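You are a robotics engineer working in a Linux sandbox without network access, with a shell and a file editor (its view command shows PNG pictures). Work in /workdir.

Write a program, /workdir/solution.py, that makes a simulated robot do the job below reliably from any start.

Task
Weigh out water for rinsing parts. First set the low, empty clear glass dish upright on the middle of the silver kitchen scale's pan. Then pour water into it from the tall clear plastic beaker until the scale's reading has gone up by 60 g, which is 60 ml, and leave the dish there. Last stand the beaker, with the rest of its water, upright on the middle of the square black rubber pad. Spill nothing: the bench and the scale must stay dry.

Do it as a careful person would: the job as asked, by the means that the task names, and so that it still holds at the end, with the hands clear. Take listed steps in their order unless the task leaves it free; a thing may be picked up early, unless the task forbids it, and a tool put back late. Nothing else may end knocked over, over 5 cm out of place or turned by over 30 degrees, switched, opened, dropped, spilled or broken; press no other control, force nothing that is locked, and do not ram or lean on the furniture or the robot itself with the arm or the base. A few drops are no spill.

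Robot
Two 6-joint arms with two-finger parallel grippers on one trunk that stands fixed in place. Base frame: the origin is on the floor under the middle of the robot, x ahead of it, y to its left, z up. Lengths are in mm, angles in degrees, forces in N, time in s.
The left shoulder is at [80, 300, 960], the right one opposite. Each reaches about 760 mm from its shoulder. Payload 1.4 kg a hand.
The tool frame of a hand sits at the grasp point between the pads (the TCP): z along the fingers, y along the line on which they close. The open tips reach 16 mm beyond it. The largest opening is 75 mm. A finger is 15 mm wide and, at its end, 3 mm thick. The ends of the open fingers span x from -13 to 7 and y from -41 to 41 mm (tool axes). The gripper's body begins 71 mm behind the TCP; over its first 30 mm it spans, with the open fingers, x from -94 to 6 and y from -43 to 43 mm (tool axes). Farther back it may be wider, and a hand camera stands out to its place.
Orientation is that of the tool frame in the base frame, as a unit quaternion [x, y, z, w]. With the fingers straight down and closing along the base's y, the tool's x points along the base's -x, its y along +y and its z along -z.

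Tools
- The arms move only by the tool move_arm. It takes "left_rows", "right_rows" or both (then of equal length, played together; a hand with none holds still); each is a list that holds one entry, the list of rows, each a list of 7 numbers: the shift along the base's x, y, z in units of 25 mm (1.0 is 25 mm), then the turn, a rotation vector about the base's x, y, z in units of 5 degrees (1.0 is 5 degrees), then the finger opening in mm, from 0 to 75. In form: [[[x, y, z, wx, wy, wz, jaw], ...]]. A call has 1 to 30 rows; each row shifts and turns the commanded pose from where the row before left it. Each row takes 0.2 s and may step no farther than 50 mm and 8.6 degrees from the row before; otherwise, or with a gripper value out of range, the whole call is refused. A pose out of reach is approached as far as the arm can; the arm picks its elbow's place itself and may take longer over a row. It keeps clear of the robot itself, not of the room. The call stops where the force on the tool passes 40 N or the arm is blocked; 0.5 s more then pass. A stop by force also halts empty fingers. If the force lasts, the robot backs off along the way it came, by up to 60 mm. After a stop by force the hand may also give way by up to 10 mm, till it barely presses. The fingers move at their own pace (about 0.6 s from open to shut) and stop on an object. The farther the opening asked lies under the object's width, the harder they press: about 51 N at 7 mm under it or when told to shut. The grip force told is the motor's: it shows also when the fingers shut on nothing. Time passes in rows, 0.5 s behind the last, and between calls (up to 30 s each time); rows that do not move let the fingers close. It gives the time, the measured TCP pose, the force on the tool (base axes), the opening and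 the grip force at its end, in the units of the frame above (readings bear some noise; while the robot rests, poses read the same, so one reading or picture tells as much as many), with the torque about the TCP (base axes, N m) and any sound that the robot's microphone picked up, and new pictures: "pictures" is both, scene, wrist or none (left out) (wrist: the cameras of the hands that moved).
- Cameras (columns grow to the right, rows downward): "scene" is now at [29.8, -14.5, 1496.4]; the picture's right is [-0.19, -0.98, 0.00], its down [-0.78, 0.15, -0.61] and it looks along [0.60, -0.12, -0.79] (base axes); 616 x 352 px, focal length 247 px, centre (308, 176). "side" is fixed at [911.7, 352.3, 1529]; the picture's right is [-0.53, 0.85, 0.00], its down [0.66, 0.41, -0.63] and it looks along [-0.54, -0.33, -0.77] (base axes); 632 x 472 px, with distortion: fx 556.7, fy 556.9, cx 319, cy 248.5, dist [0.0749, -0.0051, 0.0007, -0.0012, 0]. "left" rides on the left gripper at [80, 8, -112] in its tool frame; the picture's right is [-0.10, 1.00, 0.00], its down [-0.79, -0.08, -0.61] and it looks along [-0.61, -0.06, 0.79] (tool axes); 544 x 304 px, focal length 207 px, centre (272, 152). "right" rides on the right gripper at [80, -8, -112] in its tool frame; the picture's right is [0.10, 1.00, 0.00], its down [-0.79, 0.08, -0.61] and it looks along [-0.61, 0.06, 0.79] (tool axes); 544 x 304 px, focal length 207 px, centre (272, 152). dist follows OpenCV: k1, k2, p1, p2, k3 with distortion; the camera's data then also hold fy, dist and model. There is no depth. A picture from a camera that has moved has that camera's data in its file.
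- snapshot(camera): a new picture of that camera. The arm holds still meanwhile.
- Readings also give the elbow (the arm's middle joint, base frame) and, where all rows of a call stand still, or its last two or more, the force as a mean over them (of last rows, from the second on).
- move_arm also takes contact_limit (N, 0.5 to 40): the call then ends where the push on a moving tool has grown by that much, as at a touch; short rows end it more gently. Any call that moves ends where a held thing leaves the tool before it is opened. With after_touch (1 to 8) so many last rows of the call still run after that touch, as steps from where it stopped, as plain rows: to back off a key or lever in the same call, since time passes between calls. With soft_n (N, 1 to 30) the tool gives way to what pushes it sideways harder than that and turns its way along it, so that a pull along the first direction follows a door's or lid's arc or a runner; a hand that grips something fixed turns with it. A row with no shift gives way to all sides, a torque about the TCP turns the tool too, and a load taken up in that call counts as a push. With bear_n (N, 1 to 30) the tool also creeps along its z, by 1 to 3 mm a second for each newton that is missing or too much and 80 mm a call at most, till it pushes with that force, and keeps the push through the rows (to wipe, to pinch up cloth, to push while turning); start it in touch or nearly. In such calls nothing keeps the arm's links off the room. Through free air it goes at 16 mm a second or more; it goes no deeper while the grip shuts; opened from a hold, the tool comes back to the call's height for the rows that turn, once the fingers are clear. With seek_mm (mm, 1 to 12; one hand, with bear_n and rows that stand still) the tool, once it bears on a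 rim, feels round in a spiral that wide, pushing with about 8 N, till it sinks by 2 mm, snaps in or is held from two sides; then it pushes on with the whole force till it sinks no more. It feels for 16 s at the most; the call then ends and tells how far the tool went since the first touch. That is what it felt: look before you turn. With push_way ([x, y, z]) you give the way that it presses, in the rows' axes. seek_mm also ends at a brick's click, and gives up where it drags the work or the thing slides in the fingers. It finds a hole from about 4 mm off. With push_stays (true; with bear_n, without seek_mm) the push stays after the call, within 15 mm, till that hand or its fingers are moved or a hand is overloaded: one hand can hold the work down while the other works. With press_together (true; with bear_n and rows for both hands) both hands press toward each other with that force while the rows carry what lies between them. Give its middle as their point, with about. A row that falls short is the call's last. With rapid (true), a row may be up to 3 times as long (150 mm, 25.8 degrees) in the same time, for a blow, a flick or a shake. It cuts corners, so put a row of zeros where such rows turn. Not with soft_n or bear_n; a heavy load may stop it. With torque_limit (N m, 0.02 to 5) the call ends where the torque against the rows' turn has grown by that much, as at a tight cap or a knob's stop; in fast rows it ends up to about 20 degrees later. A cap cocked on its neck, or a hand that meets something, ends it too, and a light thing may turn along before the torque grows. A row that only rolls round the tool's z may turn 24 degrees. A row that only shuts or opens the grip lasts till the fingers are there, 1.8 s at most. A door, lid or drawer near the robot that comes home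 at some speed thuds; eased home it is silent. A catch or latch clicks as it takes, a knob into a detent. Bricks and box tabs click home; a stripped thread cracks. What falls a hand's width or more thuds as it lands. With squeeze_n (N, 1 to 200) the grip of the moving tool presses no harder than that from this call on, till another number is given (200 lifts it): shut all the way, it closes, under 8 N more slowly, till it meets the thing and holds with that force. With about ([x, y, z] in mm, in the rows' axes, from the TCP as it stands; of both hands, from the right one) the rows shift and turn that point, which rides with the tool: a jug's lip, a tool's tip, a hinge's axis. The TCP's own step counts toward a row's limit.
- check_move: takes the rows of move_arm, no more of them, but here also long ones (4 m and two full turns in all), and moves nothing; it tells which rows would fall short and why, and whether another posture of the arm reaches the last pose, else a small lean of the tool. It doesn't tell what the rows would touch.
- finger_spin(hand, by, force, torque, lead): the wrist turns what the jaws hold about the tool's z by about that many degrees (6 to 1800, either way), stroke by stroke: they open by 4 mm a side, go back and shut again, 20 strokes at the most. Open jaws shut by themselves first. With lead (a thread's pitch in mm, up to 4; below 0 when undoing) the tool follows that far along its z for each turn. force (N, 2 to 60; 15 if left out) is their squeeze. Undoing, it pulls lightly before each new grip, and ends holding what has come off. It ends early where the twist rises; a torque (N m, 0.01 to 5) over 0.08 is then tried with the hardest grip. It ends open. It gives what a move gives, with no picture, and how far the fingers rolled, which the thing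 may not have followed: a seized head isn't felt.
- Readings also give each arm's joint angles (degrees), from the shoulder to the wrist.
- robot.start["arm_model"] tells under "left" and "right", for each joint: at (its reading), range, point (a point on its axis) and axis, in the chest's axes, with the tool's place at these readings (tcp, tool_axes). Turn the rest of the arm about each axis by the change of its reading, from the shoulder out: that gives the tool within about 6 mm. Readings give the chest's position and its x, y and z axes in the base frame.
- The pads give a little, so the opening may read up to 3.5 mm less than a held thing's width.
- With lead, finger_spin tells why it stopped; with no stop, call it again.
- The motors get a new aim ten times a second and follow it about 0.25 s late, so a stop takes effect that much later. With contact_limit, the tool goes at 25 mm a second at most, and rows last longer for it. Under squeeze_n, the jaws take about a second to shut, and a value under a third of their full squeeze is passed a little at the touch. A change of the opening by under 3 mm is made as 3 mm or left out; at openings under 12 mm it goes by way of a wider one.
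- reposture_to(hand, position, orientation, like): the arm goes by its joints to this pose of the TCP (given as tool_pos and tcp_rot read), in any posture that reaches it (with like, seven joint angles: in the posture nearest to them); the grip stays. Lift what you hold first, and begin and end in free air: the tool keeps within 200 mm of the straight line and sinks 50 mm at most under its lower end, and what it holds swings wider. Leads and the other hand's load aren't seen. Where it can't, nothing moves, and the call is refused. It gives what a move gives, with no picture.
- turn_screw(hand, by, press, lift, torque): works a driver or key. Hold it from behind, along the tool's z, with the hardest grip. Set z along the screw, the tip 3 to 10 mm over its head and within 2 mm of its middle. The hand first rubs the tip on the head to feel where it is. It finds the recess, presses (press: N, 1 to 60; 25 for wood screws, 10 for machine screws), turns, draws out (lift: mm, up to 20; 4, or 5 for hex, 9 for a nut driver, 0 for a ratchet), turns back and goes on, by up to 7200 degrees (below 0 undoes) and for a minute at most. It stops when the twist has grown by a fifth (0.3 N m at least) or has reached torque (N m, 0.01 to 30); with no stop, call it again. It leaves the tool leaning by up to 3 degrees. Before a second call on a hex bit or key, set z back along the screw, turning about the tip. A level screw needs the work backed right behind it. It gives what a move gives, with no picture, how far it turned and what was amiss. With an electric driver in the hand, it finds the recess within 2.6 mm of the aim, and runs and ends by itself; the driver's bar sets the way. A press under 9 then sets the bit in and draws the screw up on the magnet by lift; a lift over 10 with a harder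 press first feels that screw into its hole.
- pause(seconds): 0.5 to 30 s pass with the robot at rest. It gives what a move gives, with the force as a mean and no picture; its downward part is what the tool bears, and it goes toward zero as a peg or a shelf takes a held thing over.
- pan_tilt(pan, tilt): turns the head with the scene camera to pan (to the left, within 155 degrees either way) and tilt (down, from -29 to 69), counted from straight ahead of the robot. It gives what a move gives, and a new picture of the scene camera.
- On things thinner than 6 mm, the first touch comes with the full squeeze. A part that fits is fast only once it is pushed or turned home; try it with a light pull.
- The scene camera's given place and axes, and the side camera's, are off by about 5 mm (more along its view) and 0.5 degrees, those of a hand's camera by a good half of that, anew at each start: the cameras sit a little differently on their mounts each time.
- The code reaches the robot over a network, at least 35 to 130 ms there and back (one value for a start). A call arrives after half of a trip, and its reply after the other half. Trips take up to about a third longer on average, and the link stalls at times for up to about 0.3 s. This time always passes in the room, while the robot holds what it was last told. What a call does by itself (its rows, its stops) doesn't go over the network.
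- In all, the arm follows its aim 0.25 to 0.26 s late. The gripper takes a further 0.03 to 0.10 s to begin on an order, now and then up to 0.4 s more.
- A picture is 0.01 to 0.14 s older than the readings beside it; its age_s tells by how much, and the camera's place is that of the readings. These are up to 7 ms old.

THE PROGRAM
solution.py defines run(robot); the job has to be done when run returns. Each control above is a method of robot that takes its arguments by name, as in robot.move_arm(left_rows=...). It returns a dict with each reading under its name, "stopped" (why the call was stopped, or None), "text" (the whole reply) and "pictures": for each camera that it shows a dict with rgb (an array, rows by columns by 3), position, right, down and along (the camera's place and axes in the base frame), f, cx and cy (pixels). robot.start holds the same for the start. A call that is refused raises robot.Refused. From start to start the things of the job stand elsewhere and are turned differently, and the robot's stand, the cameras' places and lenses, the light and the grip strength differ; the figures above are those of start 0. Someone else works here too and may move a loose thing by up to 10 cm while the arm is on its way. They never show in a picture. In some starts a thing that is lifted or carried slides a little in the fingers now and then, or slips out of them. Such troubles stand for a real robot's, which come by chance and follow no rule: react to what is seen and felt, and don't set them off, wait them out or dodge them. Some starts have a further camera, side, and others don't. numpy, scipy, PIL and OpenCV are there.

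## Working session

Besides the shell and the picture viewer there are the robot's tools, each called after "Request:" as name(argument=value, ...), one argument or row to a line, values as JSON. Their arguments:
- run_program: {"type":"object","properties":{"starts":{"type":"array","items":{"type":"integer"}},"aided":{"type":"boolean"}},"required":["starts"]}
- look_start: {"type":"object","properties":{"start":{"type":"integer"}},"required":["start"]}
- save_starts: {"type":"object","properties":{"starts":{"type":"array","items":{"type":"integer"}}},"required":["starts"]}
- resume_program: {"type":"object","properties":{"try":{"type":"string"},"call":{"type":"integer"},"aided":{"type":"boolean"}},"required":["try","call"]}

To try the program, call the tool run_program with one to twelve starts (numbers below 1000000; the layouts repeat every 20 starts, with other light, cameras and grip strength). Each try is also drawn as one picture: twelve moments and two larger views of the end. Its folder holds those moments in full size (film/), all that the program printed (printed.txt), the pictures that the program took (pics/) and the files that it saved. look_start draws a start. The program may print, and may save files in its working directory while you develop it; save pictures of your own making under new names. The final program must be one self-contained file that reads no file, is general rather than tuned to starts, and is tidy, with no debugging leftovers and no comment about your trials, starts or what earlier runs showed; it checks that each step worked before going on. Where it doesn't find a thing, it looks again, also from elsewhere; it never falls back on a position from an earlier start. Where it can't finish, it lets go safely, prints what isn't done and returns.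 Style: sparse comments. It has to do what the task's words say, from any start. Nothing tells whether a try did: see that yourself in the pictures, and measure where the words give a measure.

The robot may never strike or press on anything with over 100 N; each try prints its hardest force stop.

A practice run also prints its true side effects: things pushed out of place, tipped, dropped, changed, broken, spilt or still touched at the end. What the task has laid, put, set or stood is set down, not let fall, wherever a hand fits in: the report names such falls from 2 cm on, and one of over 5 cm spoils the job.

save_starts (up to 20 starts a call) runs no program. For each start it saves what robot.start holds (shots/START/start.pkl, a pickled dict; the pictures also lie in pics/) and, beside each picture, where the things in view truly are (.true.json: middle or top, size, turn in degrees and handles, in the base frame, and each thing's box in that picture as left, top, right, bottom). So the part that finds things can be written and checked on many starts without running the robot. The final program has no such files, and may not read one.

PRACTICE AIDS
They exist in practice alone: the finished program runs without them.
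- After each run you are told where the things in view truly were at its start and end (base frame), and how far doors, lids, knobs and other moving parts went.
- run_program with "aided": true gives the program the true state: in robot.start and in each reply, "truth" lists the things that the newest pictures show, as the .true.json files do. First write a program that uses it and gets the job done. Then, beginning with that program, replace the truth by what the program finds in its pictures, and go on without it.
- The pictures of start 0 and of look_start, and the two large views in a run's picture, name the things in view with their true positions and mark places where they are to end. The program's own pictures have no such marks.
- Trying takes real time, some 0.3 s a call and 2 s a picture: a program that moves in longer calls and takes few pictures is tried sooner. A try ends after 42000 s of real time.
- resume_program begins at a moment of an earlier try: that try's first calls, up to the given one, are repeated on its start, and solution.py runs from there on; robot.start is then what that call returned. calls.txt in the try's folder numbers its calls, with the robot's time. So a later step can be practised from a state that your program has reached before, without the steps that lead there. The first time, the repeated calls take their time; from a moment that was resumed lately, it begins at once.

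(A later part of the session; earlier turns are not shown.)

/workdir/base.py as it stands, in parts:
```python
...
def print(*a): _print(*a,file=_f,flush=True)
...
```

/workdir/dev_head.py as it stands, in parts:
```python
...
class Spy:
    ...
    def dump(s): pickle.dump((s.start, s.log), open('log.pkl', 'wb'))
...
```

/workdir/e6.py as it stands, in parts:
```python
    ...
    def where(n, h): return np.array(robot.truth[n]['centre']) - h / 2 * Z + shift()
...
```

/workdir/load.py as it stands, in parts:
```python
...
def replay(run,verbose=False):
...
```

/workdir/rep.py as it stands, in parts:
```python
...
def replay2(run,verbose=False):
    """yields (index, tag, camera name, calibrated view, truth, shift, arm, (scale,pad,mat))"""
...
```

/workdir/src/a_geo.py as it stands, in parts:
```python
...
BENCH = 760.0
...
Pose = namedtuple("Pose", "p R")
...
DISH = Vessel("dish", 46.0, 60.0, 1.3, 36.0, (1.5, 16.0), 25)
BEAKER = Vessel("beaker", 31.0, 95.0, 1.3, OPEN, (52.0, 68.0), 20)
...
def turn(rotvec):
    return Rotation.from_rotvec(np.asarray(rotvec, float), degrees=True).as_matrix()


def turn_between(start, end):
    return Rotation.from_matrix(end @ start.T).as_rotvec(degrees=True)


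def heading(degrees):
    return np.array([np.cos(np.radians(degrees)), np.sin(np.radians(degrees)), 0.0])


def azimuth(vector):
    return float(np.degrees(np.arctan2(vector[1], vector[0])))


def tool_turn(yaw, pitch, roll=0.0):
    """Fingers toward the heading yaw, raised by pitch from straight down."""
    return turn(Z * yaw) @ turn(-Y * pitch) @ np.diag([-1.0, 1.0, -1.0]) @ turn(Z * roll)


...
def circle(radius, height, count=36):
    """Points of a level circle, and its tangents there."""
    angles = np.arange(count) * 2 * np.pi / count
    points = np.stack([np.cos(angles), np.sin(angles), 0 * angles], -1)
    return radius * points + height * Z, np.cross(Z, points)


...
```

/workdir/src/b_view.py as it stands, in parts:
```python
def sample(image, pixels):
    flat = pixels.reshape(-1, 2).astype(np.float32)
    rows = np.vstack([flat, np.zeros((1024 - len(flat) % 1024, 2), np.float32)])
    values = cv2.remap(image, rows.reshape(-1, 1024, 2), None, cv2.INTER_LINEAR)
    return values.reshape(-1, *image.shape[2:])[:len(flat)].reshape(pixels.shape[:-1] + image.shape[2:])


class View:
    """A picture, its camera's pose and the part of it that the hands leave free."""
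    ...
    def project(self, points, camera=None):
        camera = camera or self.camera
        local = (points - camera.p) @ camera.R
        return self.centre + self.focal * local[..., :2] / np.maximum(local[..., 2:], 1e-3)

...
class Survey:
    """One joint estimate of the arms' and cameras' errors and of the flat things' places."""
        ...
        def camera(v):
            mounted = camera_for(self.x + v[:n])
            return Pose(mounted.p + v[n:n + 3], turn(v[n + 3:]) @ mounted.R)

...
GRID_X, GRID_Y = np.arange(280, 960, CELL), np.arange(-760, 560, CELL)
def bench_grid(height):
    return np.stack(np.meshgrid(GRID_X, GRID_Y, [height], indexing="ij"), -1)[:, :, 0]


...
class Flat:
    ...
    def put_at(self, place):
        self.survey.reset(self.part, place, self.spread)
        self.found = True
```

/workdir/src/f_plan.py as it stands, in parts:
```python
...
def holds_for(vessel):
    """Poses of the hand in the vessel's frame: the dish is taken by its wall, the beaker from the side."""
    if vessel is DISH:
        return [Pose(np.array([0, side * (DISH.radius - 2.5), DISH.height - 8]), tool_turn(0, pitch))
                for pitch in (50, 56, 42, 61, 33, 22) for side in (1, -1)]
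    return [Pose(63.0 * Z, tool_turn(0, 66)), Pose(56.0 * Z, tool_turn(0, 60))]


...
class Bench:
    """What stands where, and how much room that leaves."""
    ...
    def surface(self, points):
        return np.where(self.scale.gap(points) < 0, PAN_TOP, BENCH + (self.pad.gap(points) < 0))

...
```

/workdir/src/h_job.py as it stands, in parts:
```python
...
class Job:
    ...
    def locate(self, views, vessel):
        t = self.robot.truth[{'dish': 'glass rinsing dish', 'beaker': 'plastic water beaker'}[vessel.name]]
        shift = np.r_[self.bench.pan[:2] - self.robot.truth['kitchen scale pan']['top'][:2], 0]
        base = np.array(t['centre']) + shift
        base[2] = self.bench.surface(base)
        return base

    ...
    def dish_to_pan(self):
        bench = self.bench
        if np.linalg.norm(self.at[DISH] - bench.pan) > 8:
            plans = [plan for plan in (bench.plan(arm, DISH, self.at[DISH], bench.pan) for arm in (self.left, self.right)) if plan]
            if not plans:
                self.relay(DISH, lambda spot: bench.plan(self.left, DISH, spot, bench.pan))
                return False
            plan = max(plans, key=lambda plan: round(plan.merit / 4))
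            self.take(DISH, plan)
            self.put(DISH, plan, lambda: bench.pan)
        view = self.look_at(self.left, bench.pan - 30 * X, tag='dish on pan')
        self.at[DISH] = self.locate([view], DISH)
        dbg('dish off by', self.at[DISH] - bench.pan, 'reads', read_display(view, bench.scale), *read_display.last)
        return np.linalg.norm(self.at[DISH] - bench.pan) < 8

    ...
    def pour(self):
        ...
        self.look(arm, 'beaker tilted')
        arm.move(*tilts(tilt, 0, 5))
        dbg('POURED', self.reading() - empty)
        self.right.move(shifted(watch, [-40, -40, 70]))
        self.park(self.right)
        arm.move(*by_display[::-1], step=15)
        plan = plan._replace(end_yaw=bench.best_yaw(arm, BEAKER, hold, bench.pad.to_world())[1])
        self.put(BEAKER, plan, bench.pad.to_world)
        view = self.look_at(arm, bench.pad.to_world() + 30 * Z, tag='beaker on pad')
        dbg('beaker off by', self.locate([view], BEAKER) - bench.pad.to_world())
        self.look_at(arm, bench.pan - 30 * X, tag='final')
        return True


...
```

View /workdir/v/a.png

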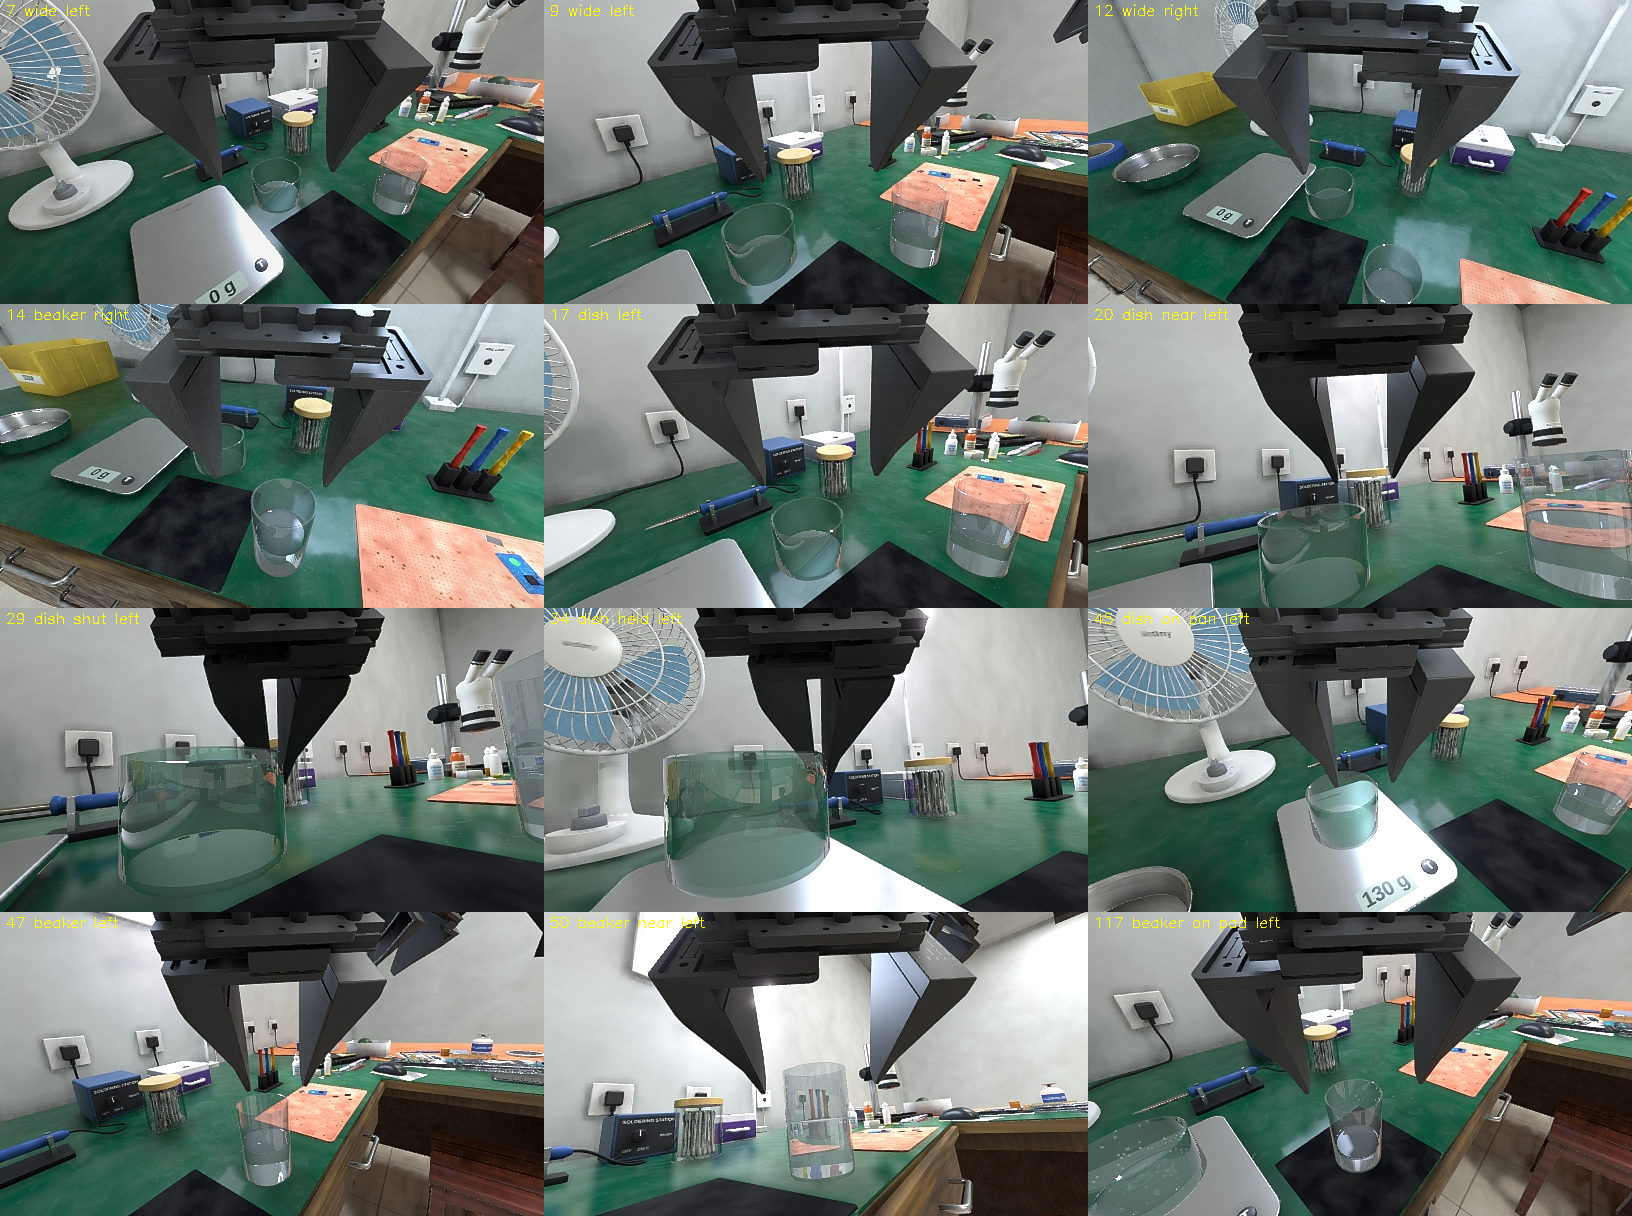

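```bash
cd /workdir; cat > cache.py <<'E'
# cache.py runs... -> cache/<run>.pkl : list of dicts
import os,sys
from rep import *
os.makedirs('cache',exist_ok=True)
NAMES={'dish':'glass rinsing dish','beaker':'plastic water beaker'}
for run in sys.argv[1:]:
    out=[]
    for i,tag,cam,v,T,shift,arm,flats in replay2(run):
        if tag=='read' and out[-1]['tag']=='read': continue
        out.append(dict(i=i,tag=tag,cam=cam,rgb=v.rgb.astype(np.uint8),p=v.camera.p,R=v.camera.R,f=v.focal,c=v.centre,free=v.free.astype(np.uint8),
            truth={k:(np.array(T[n]['centre'])+shift,T[n].get('tilt',0)) for k,n in NAMES.items() if n in T},hand=None if arm is None else tuple(arm.pose),opening=None if arm is None else arm.opening,
            flats=[f.survey.x[f.part].copy() for f in flats]))
    pickle.dump(out,open('cache/'+os.path.basename(run)+'.pkl','wb')); print(run,len(out))
E
cat > cv.py <<'E'
from load import *
def mk(d):
    v=View(dict(rgb=d['rgb'],right=d['R'][:,0],down=d['R'][:,1],along=d['R'][:,2],position=d['p'],f=d['f'],cx=d['c'][0]+.5,cy=d['c'][1]+.5),d['cam']=='scene'); v.free=d['free'].astype(np.float32); return v
def runs(pat='*'):
    for f in sorted(glob.glob('cache/'+pat+'.pkl')): yield f[6:-4],pickle.load(open(f,'rb'))
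def bench_of(d):
    b=Bench(Survey())
    for f,x in zip((b.scale,b.pad,b.mat),d['flats']): f.put_at(x)
    return b
VES={'dish':DISH,'beaker':BEAKER}
E
python3 cache.py runs/012_start*; python3 - <<'E'
import pickle
st,log=pickle.load(open('runs/012_start0/log.pkl','rb'))
for t in st['truth']: print(t)
E
```

```text
runs/012_start0 22
runs/012_start17 27
runs/012_start2 24
runs/012_start7 25
{'name': 'glass rinsing dish', 'centre': [640.0, -80.0, 790.0], 'size': [92.0, 92.0, 60.0], 'yaw': -1.0, 'tilt': 0, 'foot_top_z': [760.0, 820.0]}
{'name': 'kitchen scale pan', 'top': [638.0, 80.0, 778.0], 'size': [146.0, 140.0], 'yaw': -90.0}
{'name': 'plastic water beaker', 'centre': [496.0, -227.0, 808.0], 'size': [64.0, 62.0, 95.0], 'yaw': 3.0, 'tilt': 0, 'foot_top_z': [760.0, 855.0]}
{'name': 'black rubber pad', 'centre': [510.0, -100.0, 760.0], 'size': [150.0, 156.0, 1.0], 'yaw': 180.0, 'tilt': 0, 'foot_top_z': [760.0, 761.0]}
{'name': 'steel parts dish', 'centre': [590.0, 320.0, 781.0], 'size': [150.0, 146.0, 42.0], 'yaw': 180.0, 'tilt': 0, 'foot_top_z': [760.0, 802.0]}
{'name': 'kitchen scale tare button', 'centre': [534.0, 25.0, 779.0], 'handles': [[534.0, 25.0, 781.0]], 'moves': 'slides', 'axis': [0.0, 0.0, -1.0], 'now': -0.0, 'shut_open': [0.0, 2.0]}
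{'name': 'masking tape', 'centre': [570.0, 550.0, 772.0], 'size': [112.0, 112.0, 25.0], 'yaw': 180.0, 'tilt': 0, 'foot_top_z': [760.0, 785.0]}
```

```bash
cd /workdir; cat > g1.py <<'E'
from cv import *
def grain(view,blur):
    img=cv2.GaussianBlur(np.log(view.rgb+25),(0,0),blur)
    gx,gy=cv2.Sobel(img,-1,1,0),cv2.Sobel(img,-1,0,1)
    t=cv2.GaussianBlur(np.stack([(gx*gx-gy*gy).sum(-1),2*(gx*gy).sum(-1),(gx*gx+gy*gy).sum(-1)],-1),(0,0),blur)
    eps=4*np.median(t[...,2])
    return t[...,:2]/(t[...,2:]+eps)*view.free[...,None], eps
def resp(view,G,pts,tan):
    px=view.project(pts); d=view.project(pts+tan)-px; d/=np.linalg.norm(d,axis=-1,keepdims=True)+1e-9
    g=sample(G,px)
    return -(g[...,0]*(d[...,0]**2-d[...,1]**2)+g[...,1]*2*d[...,0]*d[...,1])
if __name__=='__main__':
  ims=[]
  for name,V in VES.items():
    rs=np.arange(V.radius-14,V.radius+8,1.); zs=np.arange(-8,V.height+8,1.); acc=np.zeros((3,len(zs),len(rs))); n=0
    for run,D in runs():
        for d in D:
            if d['tag'] not in (name,name+' near','wide',name+' on pan',name+' on pad','again'): continue
            v=mk(d); G,eps=grain(v,0.7); base=d['truth'][name][0]-V.height/2*Z
            if np.linalg.norm(base-v.camera.p)>380: continue
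            a=azimuth(v.camera.p-base); n+=1
            for k,angs in enumerate((np.arange(-50,51,5),180+np.arange(-50,51,5))):
                u=np.array([heading(a+x) for x in angs]); pts=base+rs[None,:,None,None]*u+zs[:,None,None,None]*Z
                acc[k]+=resp(v,G,pts,np.cross(Z,u)).mean(-1)
            dist=np.linalg.norm((v.camera.p-base)[:2])
            for s in(1,-1):
                u=np.array([heading(a+s*np.degrees(np.arccos(r/dist))) for r in rs]); pts=base+(rs[:,None]*u)[None]+zs[:,None,None]*Z
                acc[2]+=resp(v,G,pts,Z)/2
    acc/=n; print(name,n,acc.max((1,2)))
    print('side',dict(zip(rs.astype(int).tolist(),acc[2,18:-18].mean(0).round(2).tolist())))
    for k in range(3):
        im=cv2.applyColorMap((acc[k][::-1]*400).clip(0,255).astype(np.uint8),cv2.COLORMAP_JET); im=cv2.resize(im,None,fx=6,fy=6,interpolation=0)
        cv2.line(im,(14*6+3,0),(14*6+3,999),(255,255,255)); 
        for z in(0,V.height): y=int((zs[-1]-z)*6+3); cv2.line(im,(0,y),(999,y),(255,255,255))
        ims.append(np.pad(im,((0,680-im.shape[0]),(0,6),(0,0))))
  cv2.imwrite('v/a.png',np.hstack(ims))
E
python3 g1.py
```

```text
dish 20 [0.6 0.6 0.8]
side {32: -0.02, 33: 0.0, 34: 0.04, 35: 0.09, 36: 0.15, 37: 0.21, 38: 0.29, 39: 0.38, 40: 0.47, 41: 0.55, 42: 0.62, 43: 0.67, 44: 0.7, 45: 0.67, 46: 0.63, 47: 0.55, 48: 0.42, 49: 0.24, 50: 0.06, 51: -0.04, 52: -0.06, 53: -0.07}
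beaker 25 [0.7 0.5 0.7]
side {17: -0.04, 18: -0.01, 19: 0.02, 20: 0.06, 21: 0.11, 22: 0.17, 23: 0.23, 24: 0.28, 25: 0.33, 26: 0.38, 27: 0.44, 28: 0.5, 29: 0.55, 30: 0.57, 31: 0.54, 32: 0.45, 33: 0.31, 34: 0.16, 35: 0.06, 36: 0.02, 37: 0.0, 38: -0.01}
```

View /workdir/v/a.png

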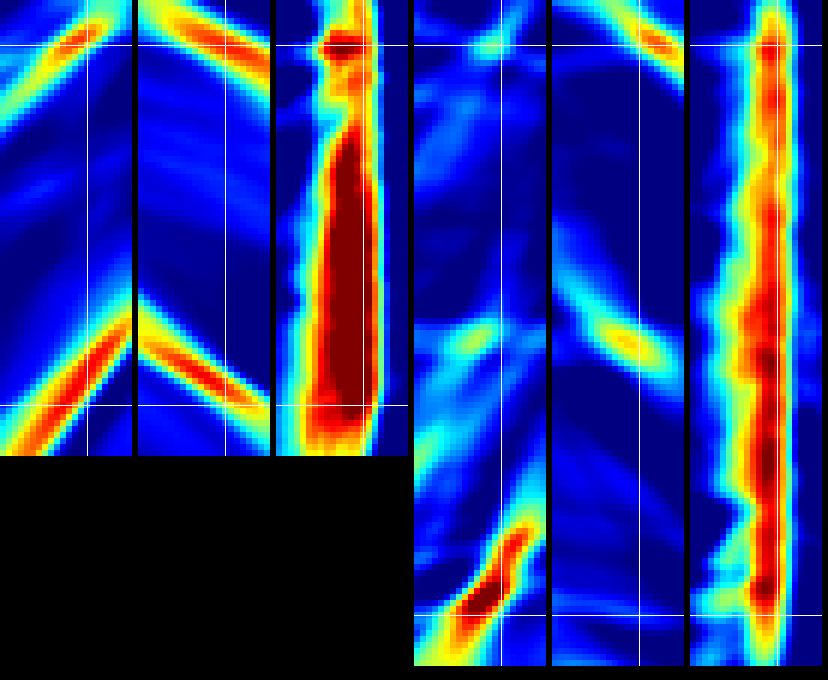

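```bash
cd /workdir; cat > src/e_glass.py <<'E'
def edge_field(view, blur):
    """For each pixel the direction of its edge, as a doubled angle, scaled by how plain the edge is."""
    image = cv2.GaussianBlur(np.log(view.rgb + 25), (0, 0), blur)
    dx, dy = cv2.Sobel(image, -1, 1, 0), cv2.Sobel(image, -1, 0, 1)
    tensor = np.stack([dy * dy - dx * dx, -2 * dx * dy, dx * dx + dy * dy], -1).sum(2)
    tensor = cv2.GaussianBlur(tensor, (0, 0), blur)
    field = tensor[..., :2] / (tensor[..., 2:] + 4 * np.median(tensor[..., 2]))
    return np.dstack([field * view.free[..., None], view.free])


def outline(vessel, eyes):
    """The rim, the front of the foot and the two sides, as seen from eyes in the vessel's frame."""
    radius = vessel.radius - 1.4
    graze = np.arccos(np.minimum(radius / np.linalg.norm(eyes[:, :2], axis=1), 1))[:, None]
    rim = np.tile((np.arange(32) + 0.5) * np.pi / 16, (len(eyes), 1))
    angles = np.hstack([rim, graze * np.linspace(-0.85, 0.85, 16), graze * np.repeat([1, -1], 10)])
    angles += np.arctan2(eyes[:, 1:2], eyes[:, :1])
    heights = np.r_[np.full(32, vessel.height), np.full(16, 3), np.tile(np.linspace(0.1, 0.92, 10) * vessel.height, 2)]
    cos, sin, upright = np.cos(angles), np.sin(angles), np.arange(68) >= 48
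    points = np.stack([radius * cos, radius * sin, heights + 0 * cos], -1)
    return points, np.where(upright[:, None], Z, np.stack([-sin, cos, 0 * cos], -1))


def outline_match(view, field, vessel, bases, R=np.eye(3)):
    """For each base: how well the picture's edges follow the vessel's outline, and the share of it in view."""
    points, tangents = outline(vessel, (view.camera.p - bases) @ R)
    points = bases[:, None] + points @ R.T
    pixels = view.project(points)
    du, dv = np.moveaxis(view.project(points + tangents @ R.T) - pixels, -1, 0)
    a, b, seen = np.moveaxis(sample(field, pixels), -1, 0)
    return ((a * (du * du - dv * dv) + 2 * b * du * dv) / (du * du + dv * dv + 1e-9)).mean(1), seen.mean(1)


E
cat > g2.py <<'E'
from cv import *
import time
pat=sys.argv[1] if len(sys.argv)>1 else '*'
for run,D in runs(pat):
    W=[d for d in D if d['tag'] in('scene','wide')][:4]; b=bench_of(W[-1]); vs=[mk(d) for d in W]
    g=bench_grid(BENCH); g=g[(GRID_X>380)&(GRID_X<880)][:,(GRID_Y>-620)&(GRID_Y<400)]; bases=g.reshape(-1,3); 
    F=[edge_field(v,1.0) for v in vs]
    for name,V in VES.items():
        t=time.time(); M=np.array([outline_match(v,f,V,bases) for v,f in zip(vs,F)]); tr=W[0]['truth'][name][0]
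        near=np.linalg.norm((bases-tr)[:,:2],axis=1)
        s=''
        for lab,sc in (('all',M[:,0].sum(0)/np.maximum(M[:,1].sum(0),2)),('hand',M[1:,0].sum(0)/np.maximum(M[1:,1].sum(0),1.5))):
            k=np.where(near<15,sc,-1).argmax(); j=np.where(near>30,sc,-1).argmax()
            s+=f' {lab} {sc[k]:.2f} err {(bases[k]-tr)[:2]} other {sc[j]:.2f} {bases[j][:2]}'
        print(run[4:],name,s,(M[:,0,k]*100).round(),f'{time.time()-t:.1f}s')
E
python3 g2.py
```

```text
start0 dish  all 0.56 err [1.2 4.7] other 0.32 [872. 288.] hand 0.57 err [5.2 4.7] other 0.33 [ 520. -616.] [53. 41. 70. 60.] 1.6s
start0 beaker  all 0.46 err [5.2 3.7] other 0.53 [ 748. -228.] hand 0.49 err [5.2 3.7] other 0.50 [ 744. -224.] [38. 47. 52. 23.] 1.4s
start17 dish  all 0.51 err [1.8 1. ] other 0.29 [876. 320.] hand 0.55 err [1.8 1. ] other 0.35 [ 560. -560.] [39. 42. 64. 58.] 1.4s
start17 beaker  all 0.48 err [1.8 2. ] other 0.54 [ 788. -172.] hand 0.51 err [1.8 2. ] other 0.49 [ 788. -172.] [40. 52. 55.  1.] 1.3s
start2 dish  all 0.45 err [-1.1 10.4] other 0.33 [860. 272.] hand 0.47 err [-1.1 10.4] other 0.32 [ 488. -348.] [38. 35. 53. 51.] 1.3s
start2 beaker  all 0.41 err [-0.1  6.4] other 0.47 [ 744. -224.] hand 0.46 err [-4.1 10.4] other 0.43 [ 740. -220.] [23. 33. 39. 41.] 1.3s
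start7 dish  all 0.53 err [-0.2  3. ] other 0.35 [860. 368.] hand 0.55 err [-0.2  3. ] other 0.43 [ 544. -600.] [48. 46. 64. 55.] 1.3s
start7 beaker  all 0.50 err [2.8 1. ] other 0.57 [ 748. -124.] hand 0.52 err [2.8 1. ] other 0.52 [ 748. -124.] [42. 46. 53. 56.] 1.3s
```

```bash
cd /workdir; cat > src/e_glass.py <<'E'
def edge_field(view, blur):
    """For each pixel the direction of its edge, as a doubled angle, scaled by how plain the edge is."""
    image = cv2.GaussianBlur(np.log(view.rgb + 25), (0, 0), blur)
    dx, dy = cv2.Sobel(image, -1, 1, 0), cv2.Sobel(image, -1, 0, 1)
    tensor = np.stack([dy * dy - dx * dx, -2 * dx * dy, dx * dx + dy * dy], -1).sum(2)
    tensor = cv2.GaussianBlur(tensor, (0, 0), blur)
    field = tensor[..., :2] / (tensor[..., 2:] + 4 * np.median(tensor[..., 2]))
    return np.dstack([field * view.free[..., None], view.free])


def outline(vessel, eyes):
    """Points, tangents and weights of the rim, the foot's front and the sides, as seen from each of the eyes.

    Upright lines across the body weigh against it: they tell a filled jar from a clear vessel.
    """
    radius = vessel.radius - 1.4
    graze = np.arccos(np.minimum(radius / np.linalg.norm(eyes[:, :2], axis=1), 1))[:, None]
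    rim = np.tile((np.arange(32) + 0.5) * np.pi / 16, (len(eyes), 1))
    across = np.r_[np.linspace(-0.85, 0.85, 16), np.repeat([1, -1], 10), np.linspace(-0.3, 0.3, 10)]
    angles = np.hstack([rim, graze * across]) + np.arctan2(eyes[:, 1:2], eyes[:, :1])
    heights = np.r_[np.full(32, vessel.height), np.full(16, 3), np.tile(np.linspace(0.1, 0.92, 10) * vessel.height, 3)]
    cos, sin, index = np.cos(angles), np.sin(angles), np.arange(78)
    points = np.stack([radius * cos, radius * sin, heights + 0 * cos], -1)
    tangents = np.where(index[:, None] < 48, np.stack([-sin, cos, 0 * cos], -1), Z)
    return points, tangents, np.where(index < 68, 1 / 68, -0.04)


def outline_match(view, field, vessel, bases, R=np.eye(3)):
    """For each base: how well the picture's edges follow the vessel's outline, and the share of it in view."""
    points, tangents, weights = outline(vessel, (view.camera.p - bases) @ R)
    points = bases[:, None] + points @ R.T
    pixels = view.project(points)
    du, dv = np.moveaxis(view.project(points + tangents @ R.T) - pixels, -1, 0)
    a, b, seen = np.moveaxis(sample(field, pixels), -1, 0)
    follows = (a * (du * du - dv * dv) + 2 * b * du * dv) / (du * du + dv * dv + 1e-9)
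    return follows @ weights.clip(0) + (follows @ weights.clip(None, 0)).clip(None, 0), seen @ weights.clip(0)


E
python3 g2.py
```

```text
start0 dish  all 0.56 err [1.2 4.7] other 0.32 [872. 284.] hand 0.57 err [5.2 4.7] other 0.33 [ 520. -616.] [53. 41. 70. 60.] 1.9s
start0 beaker  all 0.46 err [5.2 3.7] other 0.52 [ 748. -228.] hand 0.49 err [5.2 3.7] other 0.48 [ 748. -224.] [38. 47. 52. 23.] 1.4s
start17 dish  all 0.51 err [1.8 1. ] other 0.29 [876. 320.] hand 0.55 err [1.8 1. ] other 0.35 [ 560. -560.] [39. 42. 64. 58.] 1.5s
start17 beaker  all 0.48 err [1.8 2. ] other 0.51 [ 788. -172.] hand 0.51 err [1.8 2. ] other 0.45 [ 788. -172.] [40. 52. 55.  1.] 1.6s
start2 dish  all 0.45 err [-1.1 10.4] other 0.33 [860. 272.] hand 0.47 err [-1.1 10.4] other 0.32 [ 488. -348.] [38. 35. 53. 51.] 1.5s
start2 beaker  all 0.41 err [-0.1  6.4] other 0.47 [ 744. -224.] hand 0.46 err [-4.1 10.4] other 0.43 [ 740. -220.] [22. 33. 39. 41.] 1.4s
start7 dish  all 0.53 err [-0.2  3. ] other 0.35 [860. 368.] hand 0.55 err [-0.2  3. ] other 0.43 [ 544. -600.] [48. 46. 64. 55.] 1.5s
start7 beaker  all 0.45 err [2.8 1. ] other 0.53 [ 748. -128.] hand 0.52 err [2.8 1. ] other 0.45 [ 528. -492.] [23. 46. 53. 56.] 1.5s
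```

```bash
cd /workdir; cat > g3.py <<'E'
from cv import *
def crop(v,V,base,R=np.eye(3),size=240,draw=True,col=(0,0,255)):
    pts,_,w=outline(V,((v.camera.p-base)@R)[None]); px=v.project(base+pts[0][w>0]@R.T); c=(px.max(0)+px.min(0))/2; h=max((px.max(0)-px.min(0)).max()*0.75,12); k=size/(2*h)
    s=1 if v.distant else -1
    M=np.array([[s*k,0,size/2-s*k*c[0]],[0,s*k,size/2-s*k*c[1]]]); im=cv2.warpAffine(cv2.cvtColor(v.rgb.astype(np.uint8),cv2.COLOR_RGB2BGR),M,(size,size),flags=cv2.INTER_CUBIC)
    if draw:
        for p in px@M[:,:2].T+M[:,2]: cv2.circle(im,tuple(int(x) for x in p.round().clip(-999,999)),1,col,-1)
    return im
def grid(ims,nc,f='v/a.png'):
    while len(ims)%nc: ims.append(ims[0]*0)
    cv2.imwrite(f,np.vstack([np.hstack(ims[i:i+nc]) for i in range(0,len(ims),nc)]))
if __name__=='__main__':
    ims=[]
    for run,D in runs('012_start0'):
        W=[d for d in D if d['tag'] in('scene','wide')][:4]
        for base in (np.array([748,-228,760.]),W[0]['truth']['beaker'][0]-47.5*Z+[5,3,0]):
            for d in W: ims.append(crop(mk(d),BEAKER,base))
    grid(ims,4)
E
python3 g3.py
```

```text
(no output)
```

View /workdir/v/a.png

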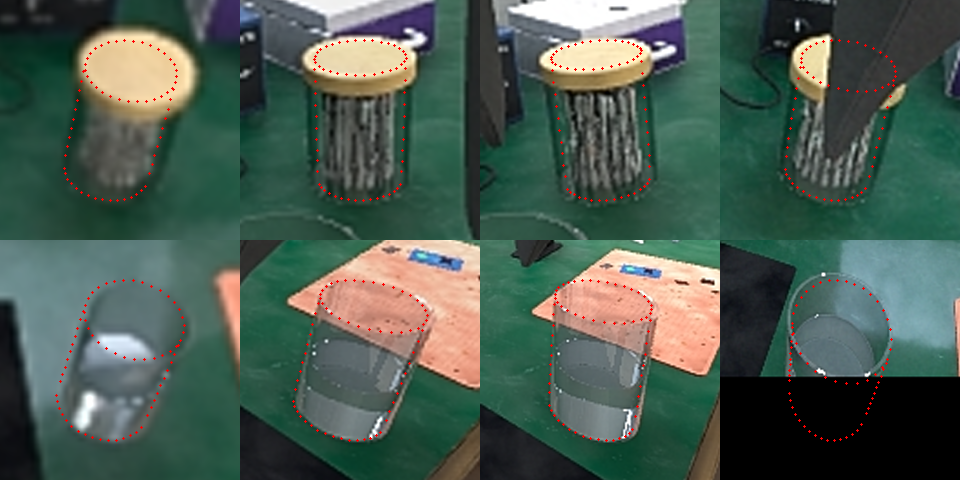

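```bash
cd /workdir; cat > src/e_glass.py <<'E'
def looks_wooden(rgb):
    red, green, blue = np.moveaxis(rgb, -1, 0)
    return (red > 0.95 * green) & (green > 1.15 * blue) & (green - blue > red - green)


def edge_field(view, blur):
    """For each pixel the direction of its edge, as a doubled angle, scaled by how plain the edge is."""
    image = cv2.GaussianBlur(np.log(view.rgb + 25), (0, 0), blur)
    dx, dy = cv2.Sobel(image, -1, 1, 0), cv2.Sobel(image, -1, 0, 1)
    tensor = np.stack([dy * dy - dx * dx, -2 * dx * dy, dx * dx + dy * dy], -1).sum(2)
    tensor = cv2.GaussianBlur(tensor, (0, 0), blur)
    field = tensor[..., :2] / (tensor[..., 2:] + 4 * np.median(tensor[..., 2]))
    return np.dstack([field, looks_wooden(view.rgb), np.ones_like(view.free)]) * view.free[..., None]


def outline(vessel, eyes):
    """Points and tangents of the rim, the foot's front and the two sides, as seen from each of the eyes."""
    radius = vessel.radius - 1.4
    graze = np.arccos(np.minimum(radius / np.linalg.norm(eyes[:, :2], axis=1), 1))[:, None]
    rim = np.tile((np.arange(32) + 0.5) * np.pi / 16, (len(eyes), 1))
    angles = np.hstack([rim, graze * np.linspace(-0.85, 0.85, 16), graze * np.repeat([1, -1], 10)])
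    angles += np.arctan2(eyes[:, 1:2], eyes[:, :1])
    heights = np.r_[np.full(32, vessel.height), np.full(16, 3), np.tile(np.linspace(0.1, 0.92, 10) * vessel.height, 2)]
    cos, sin, upright = np.cos(angles), np.sin(angles), np.arange(68) >= 48
    points = np.stack([radius * cos, radius * sin, heights + 0 * cos], -1)
    return points, np.where(upright[:, None], Z, np.stack([-sin, cos, 0 * cos], -1))


def outline_match(view, field, vessel, bases, R=np.eye(3)):
    """For each base: how well the picture's edges follow the vessel's outline, and the share of it in view."""
    points, tangents = outline(vessel, (view.camera.p - bases) @ R)
    points = bases[:, None] + points @ R.T
    pixels = view.project(points)
    du, dv = np.moveaxis(view.project(points + tangents @ R.T) - pixels, -1, 0)
    a, b, _, seen = np.moveaxis(sample(field, pixels), -1, 0)
    follows = (a * (du * du - dv * dv) + 2 * b * du * dv) / (du * du + dv * dv + 1e-9)
    # A jar with a wooden lid has much the same outline.
    lid = sample(field, view.project(bases[:, None] + circle(20, vessel.height, 6)[0] @ R.T))[..., 2]
    return follows.mean(1) - 0.35 * lid.mean(1), seen.mean(1)


E
cat > cache4.py <<'E'
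import os
from load import *
NAMES={'dish':'glass rinsing dish','beaker':'plastic water beaker'}
for run in sorted(glob.glob('runs/004_start*')):
    T,vs,flats=replay(run); out=[]
    for tag,v in vs:
        out.append(dict(i=0,tag='scene' if v.distant else 'wide',old=tag,cam='scene' if v.distant else 'hand',rgb=v.rgb.astype(np.uint8),p=v.camera.p,R=v.camera.R,f=v.focal,c=v.centre,free=v.free.astype(np.uint8),
            truth={k:(np.array(T[n]['centre'])+np.r_[T['shift'],0],0) for k,n in NAMES.items()},hand=None,opening=None,flats=[f.survey.x[f.part].copy() for f in flats]))
    pickle.dump(out,open('cache/'+os.path.basename(run)+'.pkl','wb')); print(run,[d['old'] for d in out])
E
python3 cache4.py | head -2; python3 g2.py
```

```text
runs/004_start10 ['scene', 'l1', 'l2', 'r1', 'r2', 'r3', 'r4', 'r5']
runs/004_start13 ['scene', 'l1', 'l2', 'r1', 'r2', 'r3', 'r4', 'r5']
start10 dish  all 0.41 err [5.8 0.5] other 0.31 [876. 184.] hand 0.30 err [5.8 0.5] other 0.38 [768.  40.] [37.  0.  0. 45.] 1.6s
start10 beaker  all 0.41 err [1.8 5.5] other 0.28 [544.  24.] hand 0.32 err [1.8 5.5] other 0.38 [812. -36.] [34.  0.  0. 48.] 1.8s
start13 dish  all 0.48 err [4.7 2.8] other 0.29 [628. -56.] hand 0.37 err [4.7 2.8] other 0.34 [800. -24.] [40.  0.  0. 56.] 1.4s
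start13 beaker  all 0.37 err [2.7 3.8] other 0.28 [ 752. -228.] hand 0.35 err [2.7 3.8] other 0.34 [804. 104.] [23.  0.  0. 52.] 1.4s
start16 dish  all 0.41 err [1.7 5.7] other 0.29 [ 480. -176.] hand 0.45 err [5.7 9.7] other 0.40 [ 520. -560.] [20. 41. 42. 52.] 1.6s
start16 beaker  all 0.39 err [5.7 8.7] other 0.32 [ 624. -600.] hand 0.42 err [5.7 8.7] other 0.45 [ 620. -588.] [32. 43. 44. 34.] 1.5s
start17 dish  all 0.22 err [0.7 6.8] other 0.32 [628. 392.] hand 0.01 err [-3.3 -5.2] other 0.32 [ 864. -340.] [19.  0.  0.  1.] 1.5s
start17 beaker  all 0.21 err [0.7 7.8] other 0.28 [568. 368.] hand 0.00 err [-11.3  -8.2] other 0.34 [568. 368.] [-8.  0.  0.  0.] 1.4s
start2 dish  all 0.47 err [-2.3  6.1] other 0.38 [876. 188.] hand 0.34 err [-2.3  6.1] other 0.42 [876. 192.] [43.  0.  0. 51.] 1.4s
start2 beaker  all 0.34 err [-1.3  6.1] other 0.28 [544.  28.] hand 0.25 err [-1.3  6.1] other 0.33 [792.  92.] [31.  0.  0. 37.] 1.5s
start4 dish  all 0.53 err [-3.5  1.8] other 0.32 [ 840. -196.] hand 0.58 err [-3.5  1.8] other 0.39 [ 840. -196.] [41. 52. 63. 56.] 1.4s
start4 beaker  all 0.45 err [-3.5  3.8] other 0.27 [824. 180.] hand 0.46 err [-3.5  3.8] other 0.37 [ 484. -588.] [42. 51.  9.  9.] 1.4s
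start7 dish  all 0.55 err [0.7 2.4] other 0.32 [860. 376.] hand 0.58 err [0.7 2.4] other 0.34 [ 720. -604.] [48. 54. 63. 57.] 1.4s
start7 beaker  all 0.49 err [3.7 0.4] other 0.37 [ 752. -124.] hand 0.52 err [3.7 0.4] other 0.40 [ 752. -124.] [41. 50. 45. 55.] 1.5s
start8 dish  all 0.49 err [-0.9  0.3] other 0.34 [860. 320.] hand 0.52 err [-0.9  0.3] other 0.32 [ 528. -568.] [41. 48. 49. 59.] 1.4s
start8 beaker  all 0.46 err [-2.9 -0.7] other 0.39 [ 612. -604.] hand 0.47 err [-2.9 -0.7] other 0.49 [ 612. -604.] [41. 48. 48. 20.] 1.4s
start0 dish  all 0.56 err [1.2 4.7] other 0.32 [872. 288.] hand 0.57 err [5.2 4.7] other 0.33 [ 520. -616.] [53. 41. 70. 60.] 1.4s
start0 beaker  all 0.46 err [5.2 3.7] other 0.30 [ 608. -616.] hand 0.49 err [5.2 3.7] other 0.37 [ 608. -608.] [38. 47. 52. 23.] 1.4s
start17 dish  all 0.51 err [1.8 1. ] other 0.29 [876. 320.] hand 0.55 err [1.8 1. ] other 0.35 [ 560. -560.] [39. 42. 64. 58.] 1.4s
start17 beaker  all 0.48 err [1.8 2. ] other 0.28 [ 756. -452.] hand 0.51 err [1.8 2. ] other 0.40 [ 652. -560.] [40. 52. 55.  1.] 1.4s
start2 dish  all 0.45 err [-1.1 10.4] other 0.33 [860. 272.] hand 0.47 err [-1.1 10.4] other 0.32 [ 488. -348.] [38. 35. 53. 51.] 1.7s
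start2 beaker  all 0.41 err [-0.1  6.4] other 0.29 [872. 188.] hand 0.46 err [-4.1 10.4] other 0.36 [ 604. -604.] [23. 33. 39. 41.] 1.6s
start7 dish  all 0.53 err [-0.2  3. ] other 0.35 [860. 368.] hand 0.55 err [-0.2  3. ] other 0.40 [ 540. -588.] [48. 46. 64. 55.] 1.2s
start7 beaker  all 0.50 err [2.8 1. ] other 0.29 [ 684. -556.] hand 0.52 err [2.8 1. ] other 0.40 [ 608. -508.] [42. 46. 53. 56.] 1.3s
```

```bash
cd /workdir; cat > g4.py <<'E'
from cv import *
pat=sys.argv[1] if len(sys.argv)>1 else '012*'
for run,D in runs(pat):
    for d in D:
        name=d['tag'].split()[0]
        if d['tag'] not in ('dish','beaker','dish near','beaker near','dish on pan','beaker on pad'): continue
        V=VES[name]; v=mk(d); b=bench_of(d); tr=d['truth'][name][0]; s=''
        for blur in(0.7,1.1):
            f=edge_field(v,blur)
            g=np.stack(np.meshgrid(*[np.arange(-130,131,2.)]*2,[0],indexing='ij'),-1).reshape(-1,3); bases=tr+g; bases[:,2]=b.surface(bases)
            m,seen=outline_match(v,f,V,bases); sc=m/np.maximum(seen,0.8); near=np.linalg.norm(g,axis=1)
            k=np.where(near<12,sc,-1).argmax(); j=np.where(near>25,sc,-1).argmax()
            fine=bases[k]+np.stack(np.meshgrid(*[np.arange(-3,3.1,.5)]*2,[0],indexing='ij'),-1).reshape(-1,3); m,sn=outline_match(v,f,V,fine); q=m/np.maximum(sn,.8); e=fine[q.argmax()]-tr; e=e@turn(Z*azimuth(tr-v.camera.p))
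            s+=f' | {q.max():.2f} seen {seen[k]:.2f} err {e[:2]} other {sc[j]:.2f} {near[j]:.0f}'
        print(run[9:],d['i'],d['tag'],d['cam'][0],s)
E
python3 g4.py
```

```text
0 14 beaker r  | 0.62 seen 1.00 err [ 1.3 -1.2] other 0.26 149 | 0.57 seen 1.00 err [ 0.9 -0.6] other 0.22 149
0 17 dish l  | 0.66 seen 1.00 err [2.5 1.6] other 0.26 107 | 0.57 seen 1.00 err [2.2 0.2] other 0.23 107
0 20 dish near l  | 0.76 seen 0.87 err [0.7 0.8] other 0.31 89 | 0.68 seen 0.87 err [1.8 0.8] other 0.29 90
0 45 dish on pan l  | 0.70 seen 0.94 err [-0.6  0.3] other 0.32 128 | 0.62 seen 0.94 err [-0.6  0.3] other 0.33 128
0 47 beaker l  | 0.59 seen 0.96 err [2.  1.6] other 0.32 68 | 0.52 seen 0.96 err [1.7 1.2] other 0.29 68
0 50 beaker near l  | 0.64 seen 1.00 err [0.3 0.4] other 0.31 110 | 0.57 seen 1.00 err [0.3 0.4] other 0.33 113
0 117 beaker on pad l  | 0.66 seen 1.00 err [3.2 0.2] other 0.31 76 | 0.60 seen 1.00 err [3.2 0.2] other 0.30 76
17 14 beaker r  | 0.63 seen 1.00 err [4.8 1.3] other 0.30 61 | 0.58 seen 1.00 err [3.8 1.9] other 0.31 65
17 16 dish r  | 0.70 seen 1.00 err [3.8 2.8] other 0.37 121 | 0.66 seen 1.00 err [3.8 2.8] other 0.34 121
17 19 dish near r  | 0.64 seen 0.81 err [-1.6  2.3] other 0.34 92 | 0.58 seen 0.81 err [-1.6  2.3] other 0.34 98
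17 44 dish l  | 0.70 seen 1.00 err [2.3 1.1] other 0.44 141 | 0.67 seen 1.00 err [2.1 2.2] other 0.43 141
17 47 dish near l  | 0.64 seen 0.98 err [5.1 2.9] other 0.27 98 | 0.58 seen 0.98 err [4.4 2.8] other 0.27 98
17 69 dish on pan l  | 0.70 seen 0.94 err [-0.4 -0.6] other 0.23 127 | 0.64 seen 0.94 err [-0.4 -0.6] other 0.24 125
17 71 beaker l  | 0.51 seen 0.94 err [6.5 5.5] other 0.28 41 | 0.45 seen 0.94 err [5.8 5.5] other 0.24 42
17 74 beaker near l  | 0.54 seen 1.00 err [6.3 4.5] other 0.27 61 | 0.48 seen 1.00 err [7.  4.6] other 0.28 61
17 152 beaker on pad l  | 0.68 seen 1.00 err [5.4 1.7] other 0.36 126 | 0.64 seen 1.00 err [5.  1.4] other 0.38 126
2 14 beaker r  | 0.58 seen 1.00 err [0.1 1.5] other 0.25 39 | 0.53 seen 1.00 err [0.1 1.5] other 0.27 39
2 16 dish r  | 0.74 seen 1.00 err [-0.3  2.7] other 0.26 88 | 0.70 seen 1.00 err [-0.2  1.1] other 0.26 88
2 19 dish near r  | 0.61 seen 0.87 err [-2.3  2.2] other 0.30 93 | 0.56 seen 0.87 err [-2.3  2.2] other 0.29 95
2 40 dish on pan l  | 0.61 seen 0.96 err [ 0.2 -0.5] other 0.31 130 | 0.56 seen 0.96 err [ 0.2 -0.5] other 0.33 130
2 43 beaker r  | 0.58 seen 0.97 err [1.5 1.5] other 0.26 39 | 0.54 seen 0.97 err [1.5 1.5] other 0.26 39
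2 46 beaker near r  | 0.56 seen 1.00 err [1.1 1.4] other 0.36 102 | 0.52 seen 1.00 err [1.1 1.4] other 0.35 101
2 67 beaker l  | 0.51 seen 1.00 err [1.4 1.5] other 0.35 63 | 0.42 seen 1.00 err [1.4 1.5] other 0.32 63
2 70 beaker near l  | 0.45 seen 1.00 err [-0.3  1. ] other 0.30 151 | 0.39 seen 1.00 err [0.3 0.6] other 0.27 147
7 14 beaker r  | 0.65 seen 1.00 err [-0.3 -0.9] other 0.30 167 | 0.61 seen 1.00 err [ 0.8 -0.8] other 0.29 62
7 17 dish l  | 0.71 seen 1.00 err [1.  2.7] other 0.34 144 | 0.63 seen 1.00 err [1.2 2.2] other 0.32 144
7 20 dish near l  | 0.66 seen 0.84 err [0.1 2.9] other 0.37 96 | 0.60 seen 0.84 err [-0.6  3.1] other 0.36 97
7 25 dish l  | 0.64 seen 1.00 err [1.3 2.6] other 0.34 98 | 0.56 seen 1.00 err [2.2 3.1] other 0.35 98
7 28 dish near l  | 0.62 seen 1.00 err [-1.2  2.3] other 0.41 97 | 0.54 seen 1.00 err [2.5 3.3] other 0.39 97
7 52 dish on pan l  | 0.70 seen 0.94 err [ 1.4 -1.8] other 0.23 90 | 0.65 seen 0.94 err [ 1.4 -1.8] other 0.23 64
7 54 beaker l  | 0.58 seen 0.96 err [5.  0.4] other 0.26 40 | 0.51 seen 0.96 err [5.  0.4] other 0.26 132
7 57 beaker near l  | 0.60 seen 1.00 err [1.4 0.7] other 0.45 131 | 0.51 seen 1.00 err [1.8 1. ] other 0.44 131
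7 130 beaker on pad l  | 0.67 seen 1.00 err [ 2.5 -0.1] other 0.35 119 | 0.62 seen 1.00 err [ 2.5 -0.1] other 0.36 118
```

```bash
cd /workdir; cat > g5.py <<'E'
from cv import *
from g3 import crop,grid
import time
def box(*ranges): return np.stack(np.meshgrid(*ranges,indexing='ij'),-1).reshape(-1,len(ranges))
def held(v,hand,V,hold,f):
    R0=hand.R@hold.R.T; best=(-1,)
    def search(centre,spans,pitches):
        out=[]
        for a in pitches:
            R=R0@turn(Y*a); sh=centre+box(*spans); bases=hand.p+(sh-hold.p)@R.T
            m,seen=outline_match(v,f,V,bases,R); sc=m/np.maximum(seen,.6)-abs(a)*0.002
            k=sc.argmax(); out.append((sc[k],a,sh[k],seen[k],bases[k],R))
        return max(out,key=lambda o:o[0])
    o=search(np.zeros(3),(np.arange(-18,25,3.),np.arange(-3,3.1,1.5),np.arange(-40,9,1.5)),range(-16,17,4))
    return search(o[2],(np.arange(-3,3.1,1),np.arange(-1,1.1,.5),np.arange(-1.5,1.6,.5)),o[1]+np.arange(-3,3.1,1))
if __name__=='__main__':
  pat=sys.argv[1] if len(sys.argv)>1 else '012*'; ims=[]
  for run,D in runs(pat):
    for d in D:
        name=d['tag'].split()[0]
        if not d['tag'].endswith(('shut','held','tilted')): continue
        V=VES[name]; v=mk(d); hand=Pose(*d['hand']); tr=d['truth'][name][0]
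        if d['tag'].endswith('shut'):
            pitch=np.degrees(np.arccos(-hand.R[2,2])); hs=holds_for(V); side=np.sign((hand.p-tr)@hand.R[:,1])
            hold=min(hs,key=lambda h:np.linalg.norm(turn_between(h.R,tool_turn(0,pitch)))+100*(h.p[1]*side<0))
        f=edge_field(v,0.7); t=time.time(); sc,a,sh,seen,base,R=held(v,hand,V,hold,f); R0=hand.R@hold.R.T
        print(run[9:],d['i'],d['tag'],f'{sc:.2f} seen {seen:.2f} rot {a}',sh,'err',(base+R[:,2]*V.height/2-tr)@R0,'tilt',round(np.degrees(np.arccos(R[2,2]))),d['truth'][name][1])
        ims.append(crop(v,V,base,R,180))
  grid(ims,8)
E
python3 g5.py
```

```text
0 29 dish shut 0.67 seen 0.75 rot 0.0 [ 0.  -3.   1.5] err [ 2.5 -1.1  1.6] tilt 0 2Traceback (most recent call last):
  File "/workdir/g5.py", line 28, in <module>
    ims.append(crop(v,V,base,R,180))
               ~~~~^^^^^^^^^^^^^^^^
  File "/workdir/g3.py", line 3, in crop
    pts,_,w=outline(V,((v.camera.p-base)@R)[None]); px=v.project(base+pts[0][w>0]@R.T); c=(px.max(0)+px.min(0))/2; h=max((px.max(0)-px.min(0)).max()*0.75,12); k=size/(2*h)
    ^^^^^^^
ValueError: not enough values to unpack (expected 3, got 2)
```

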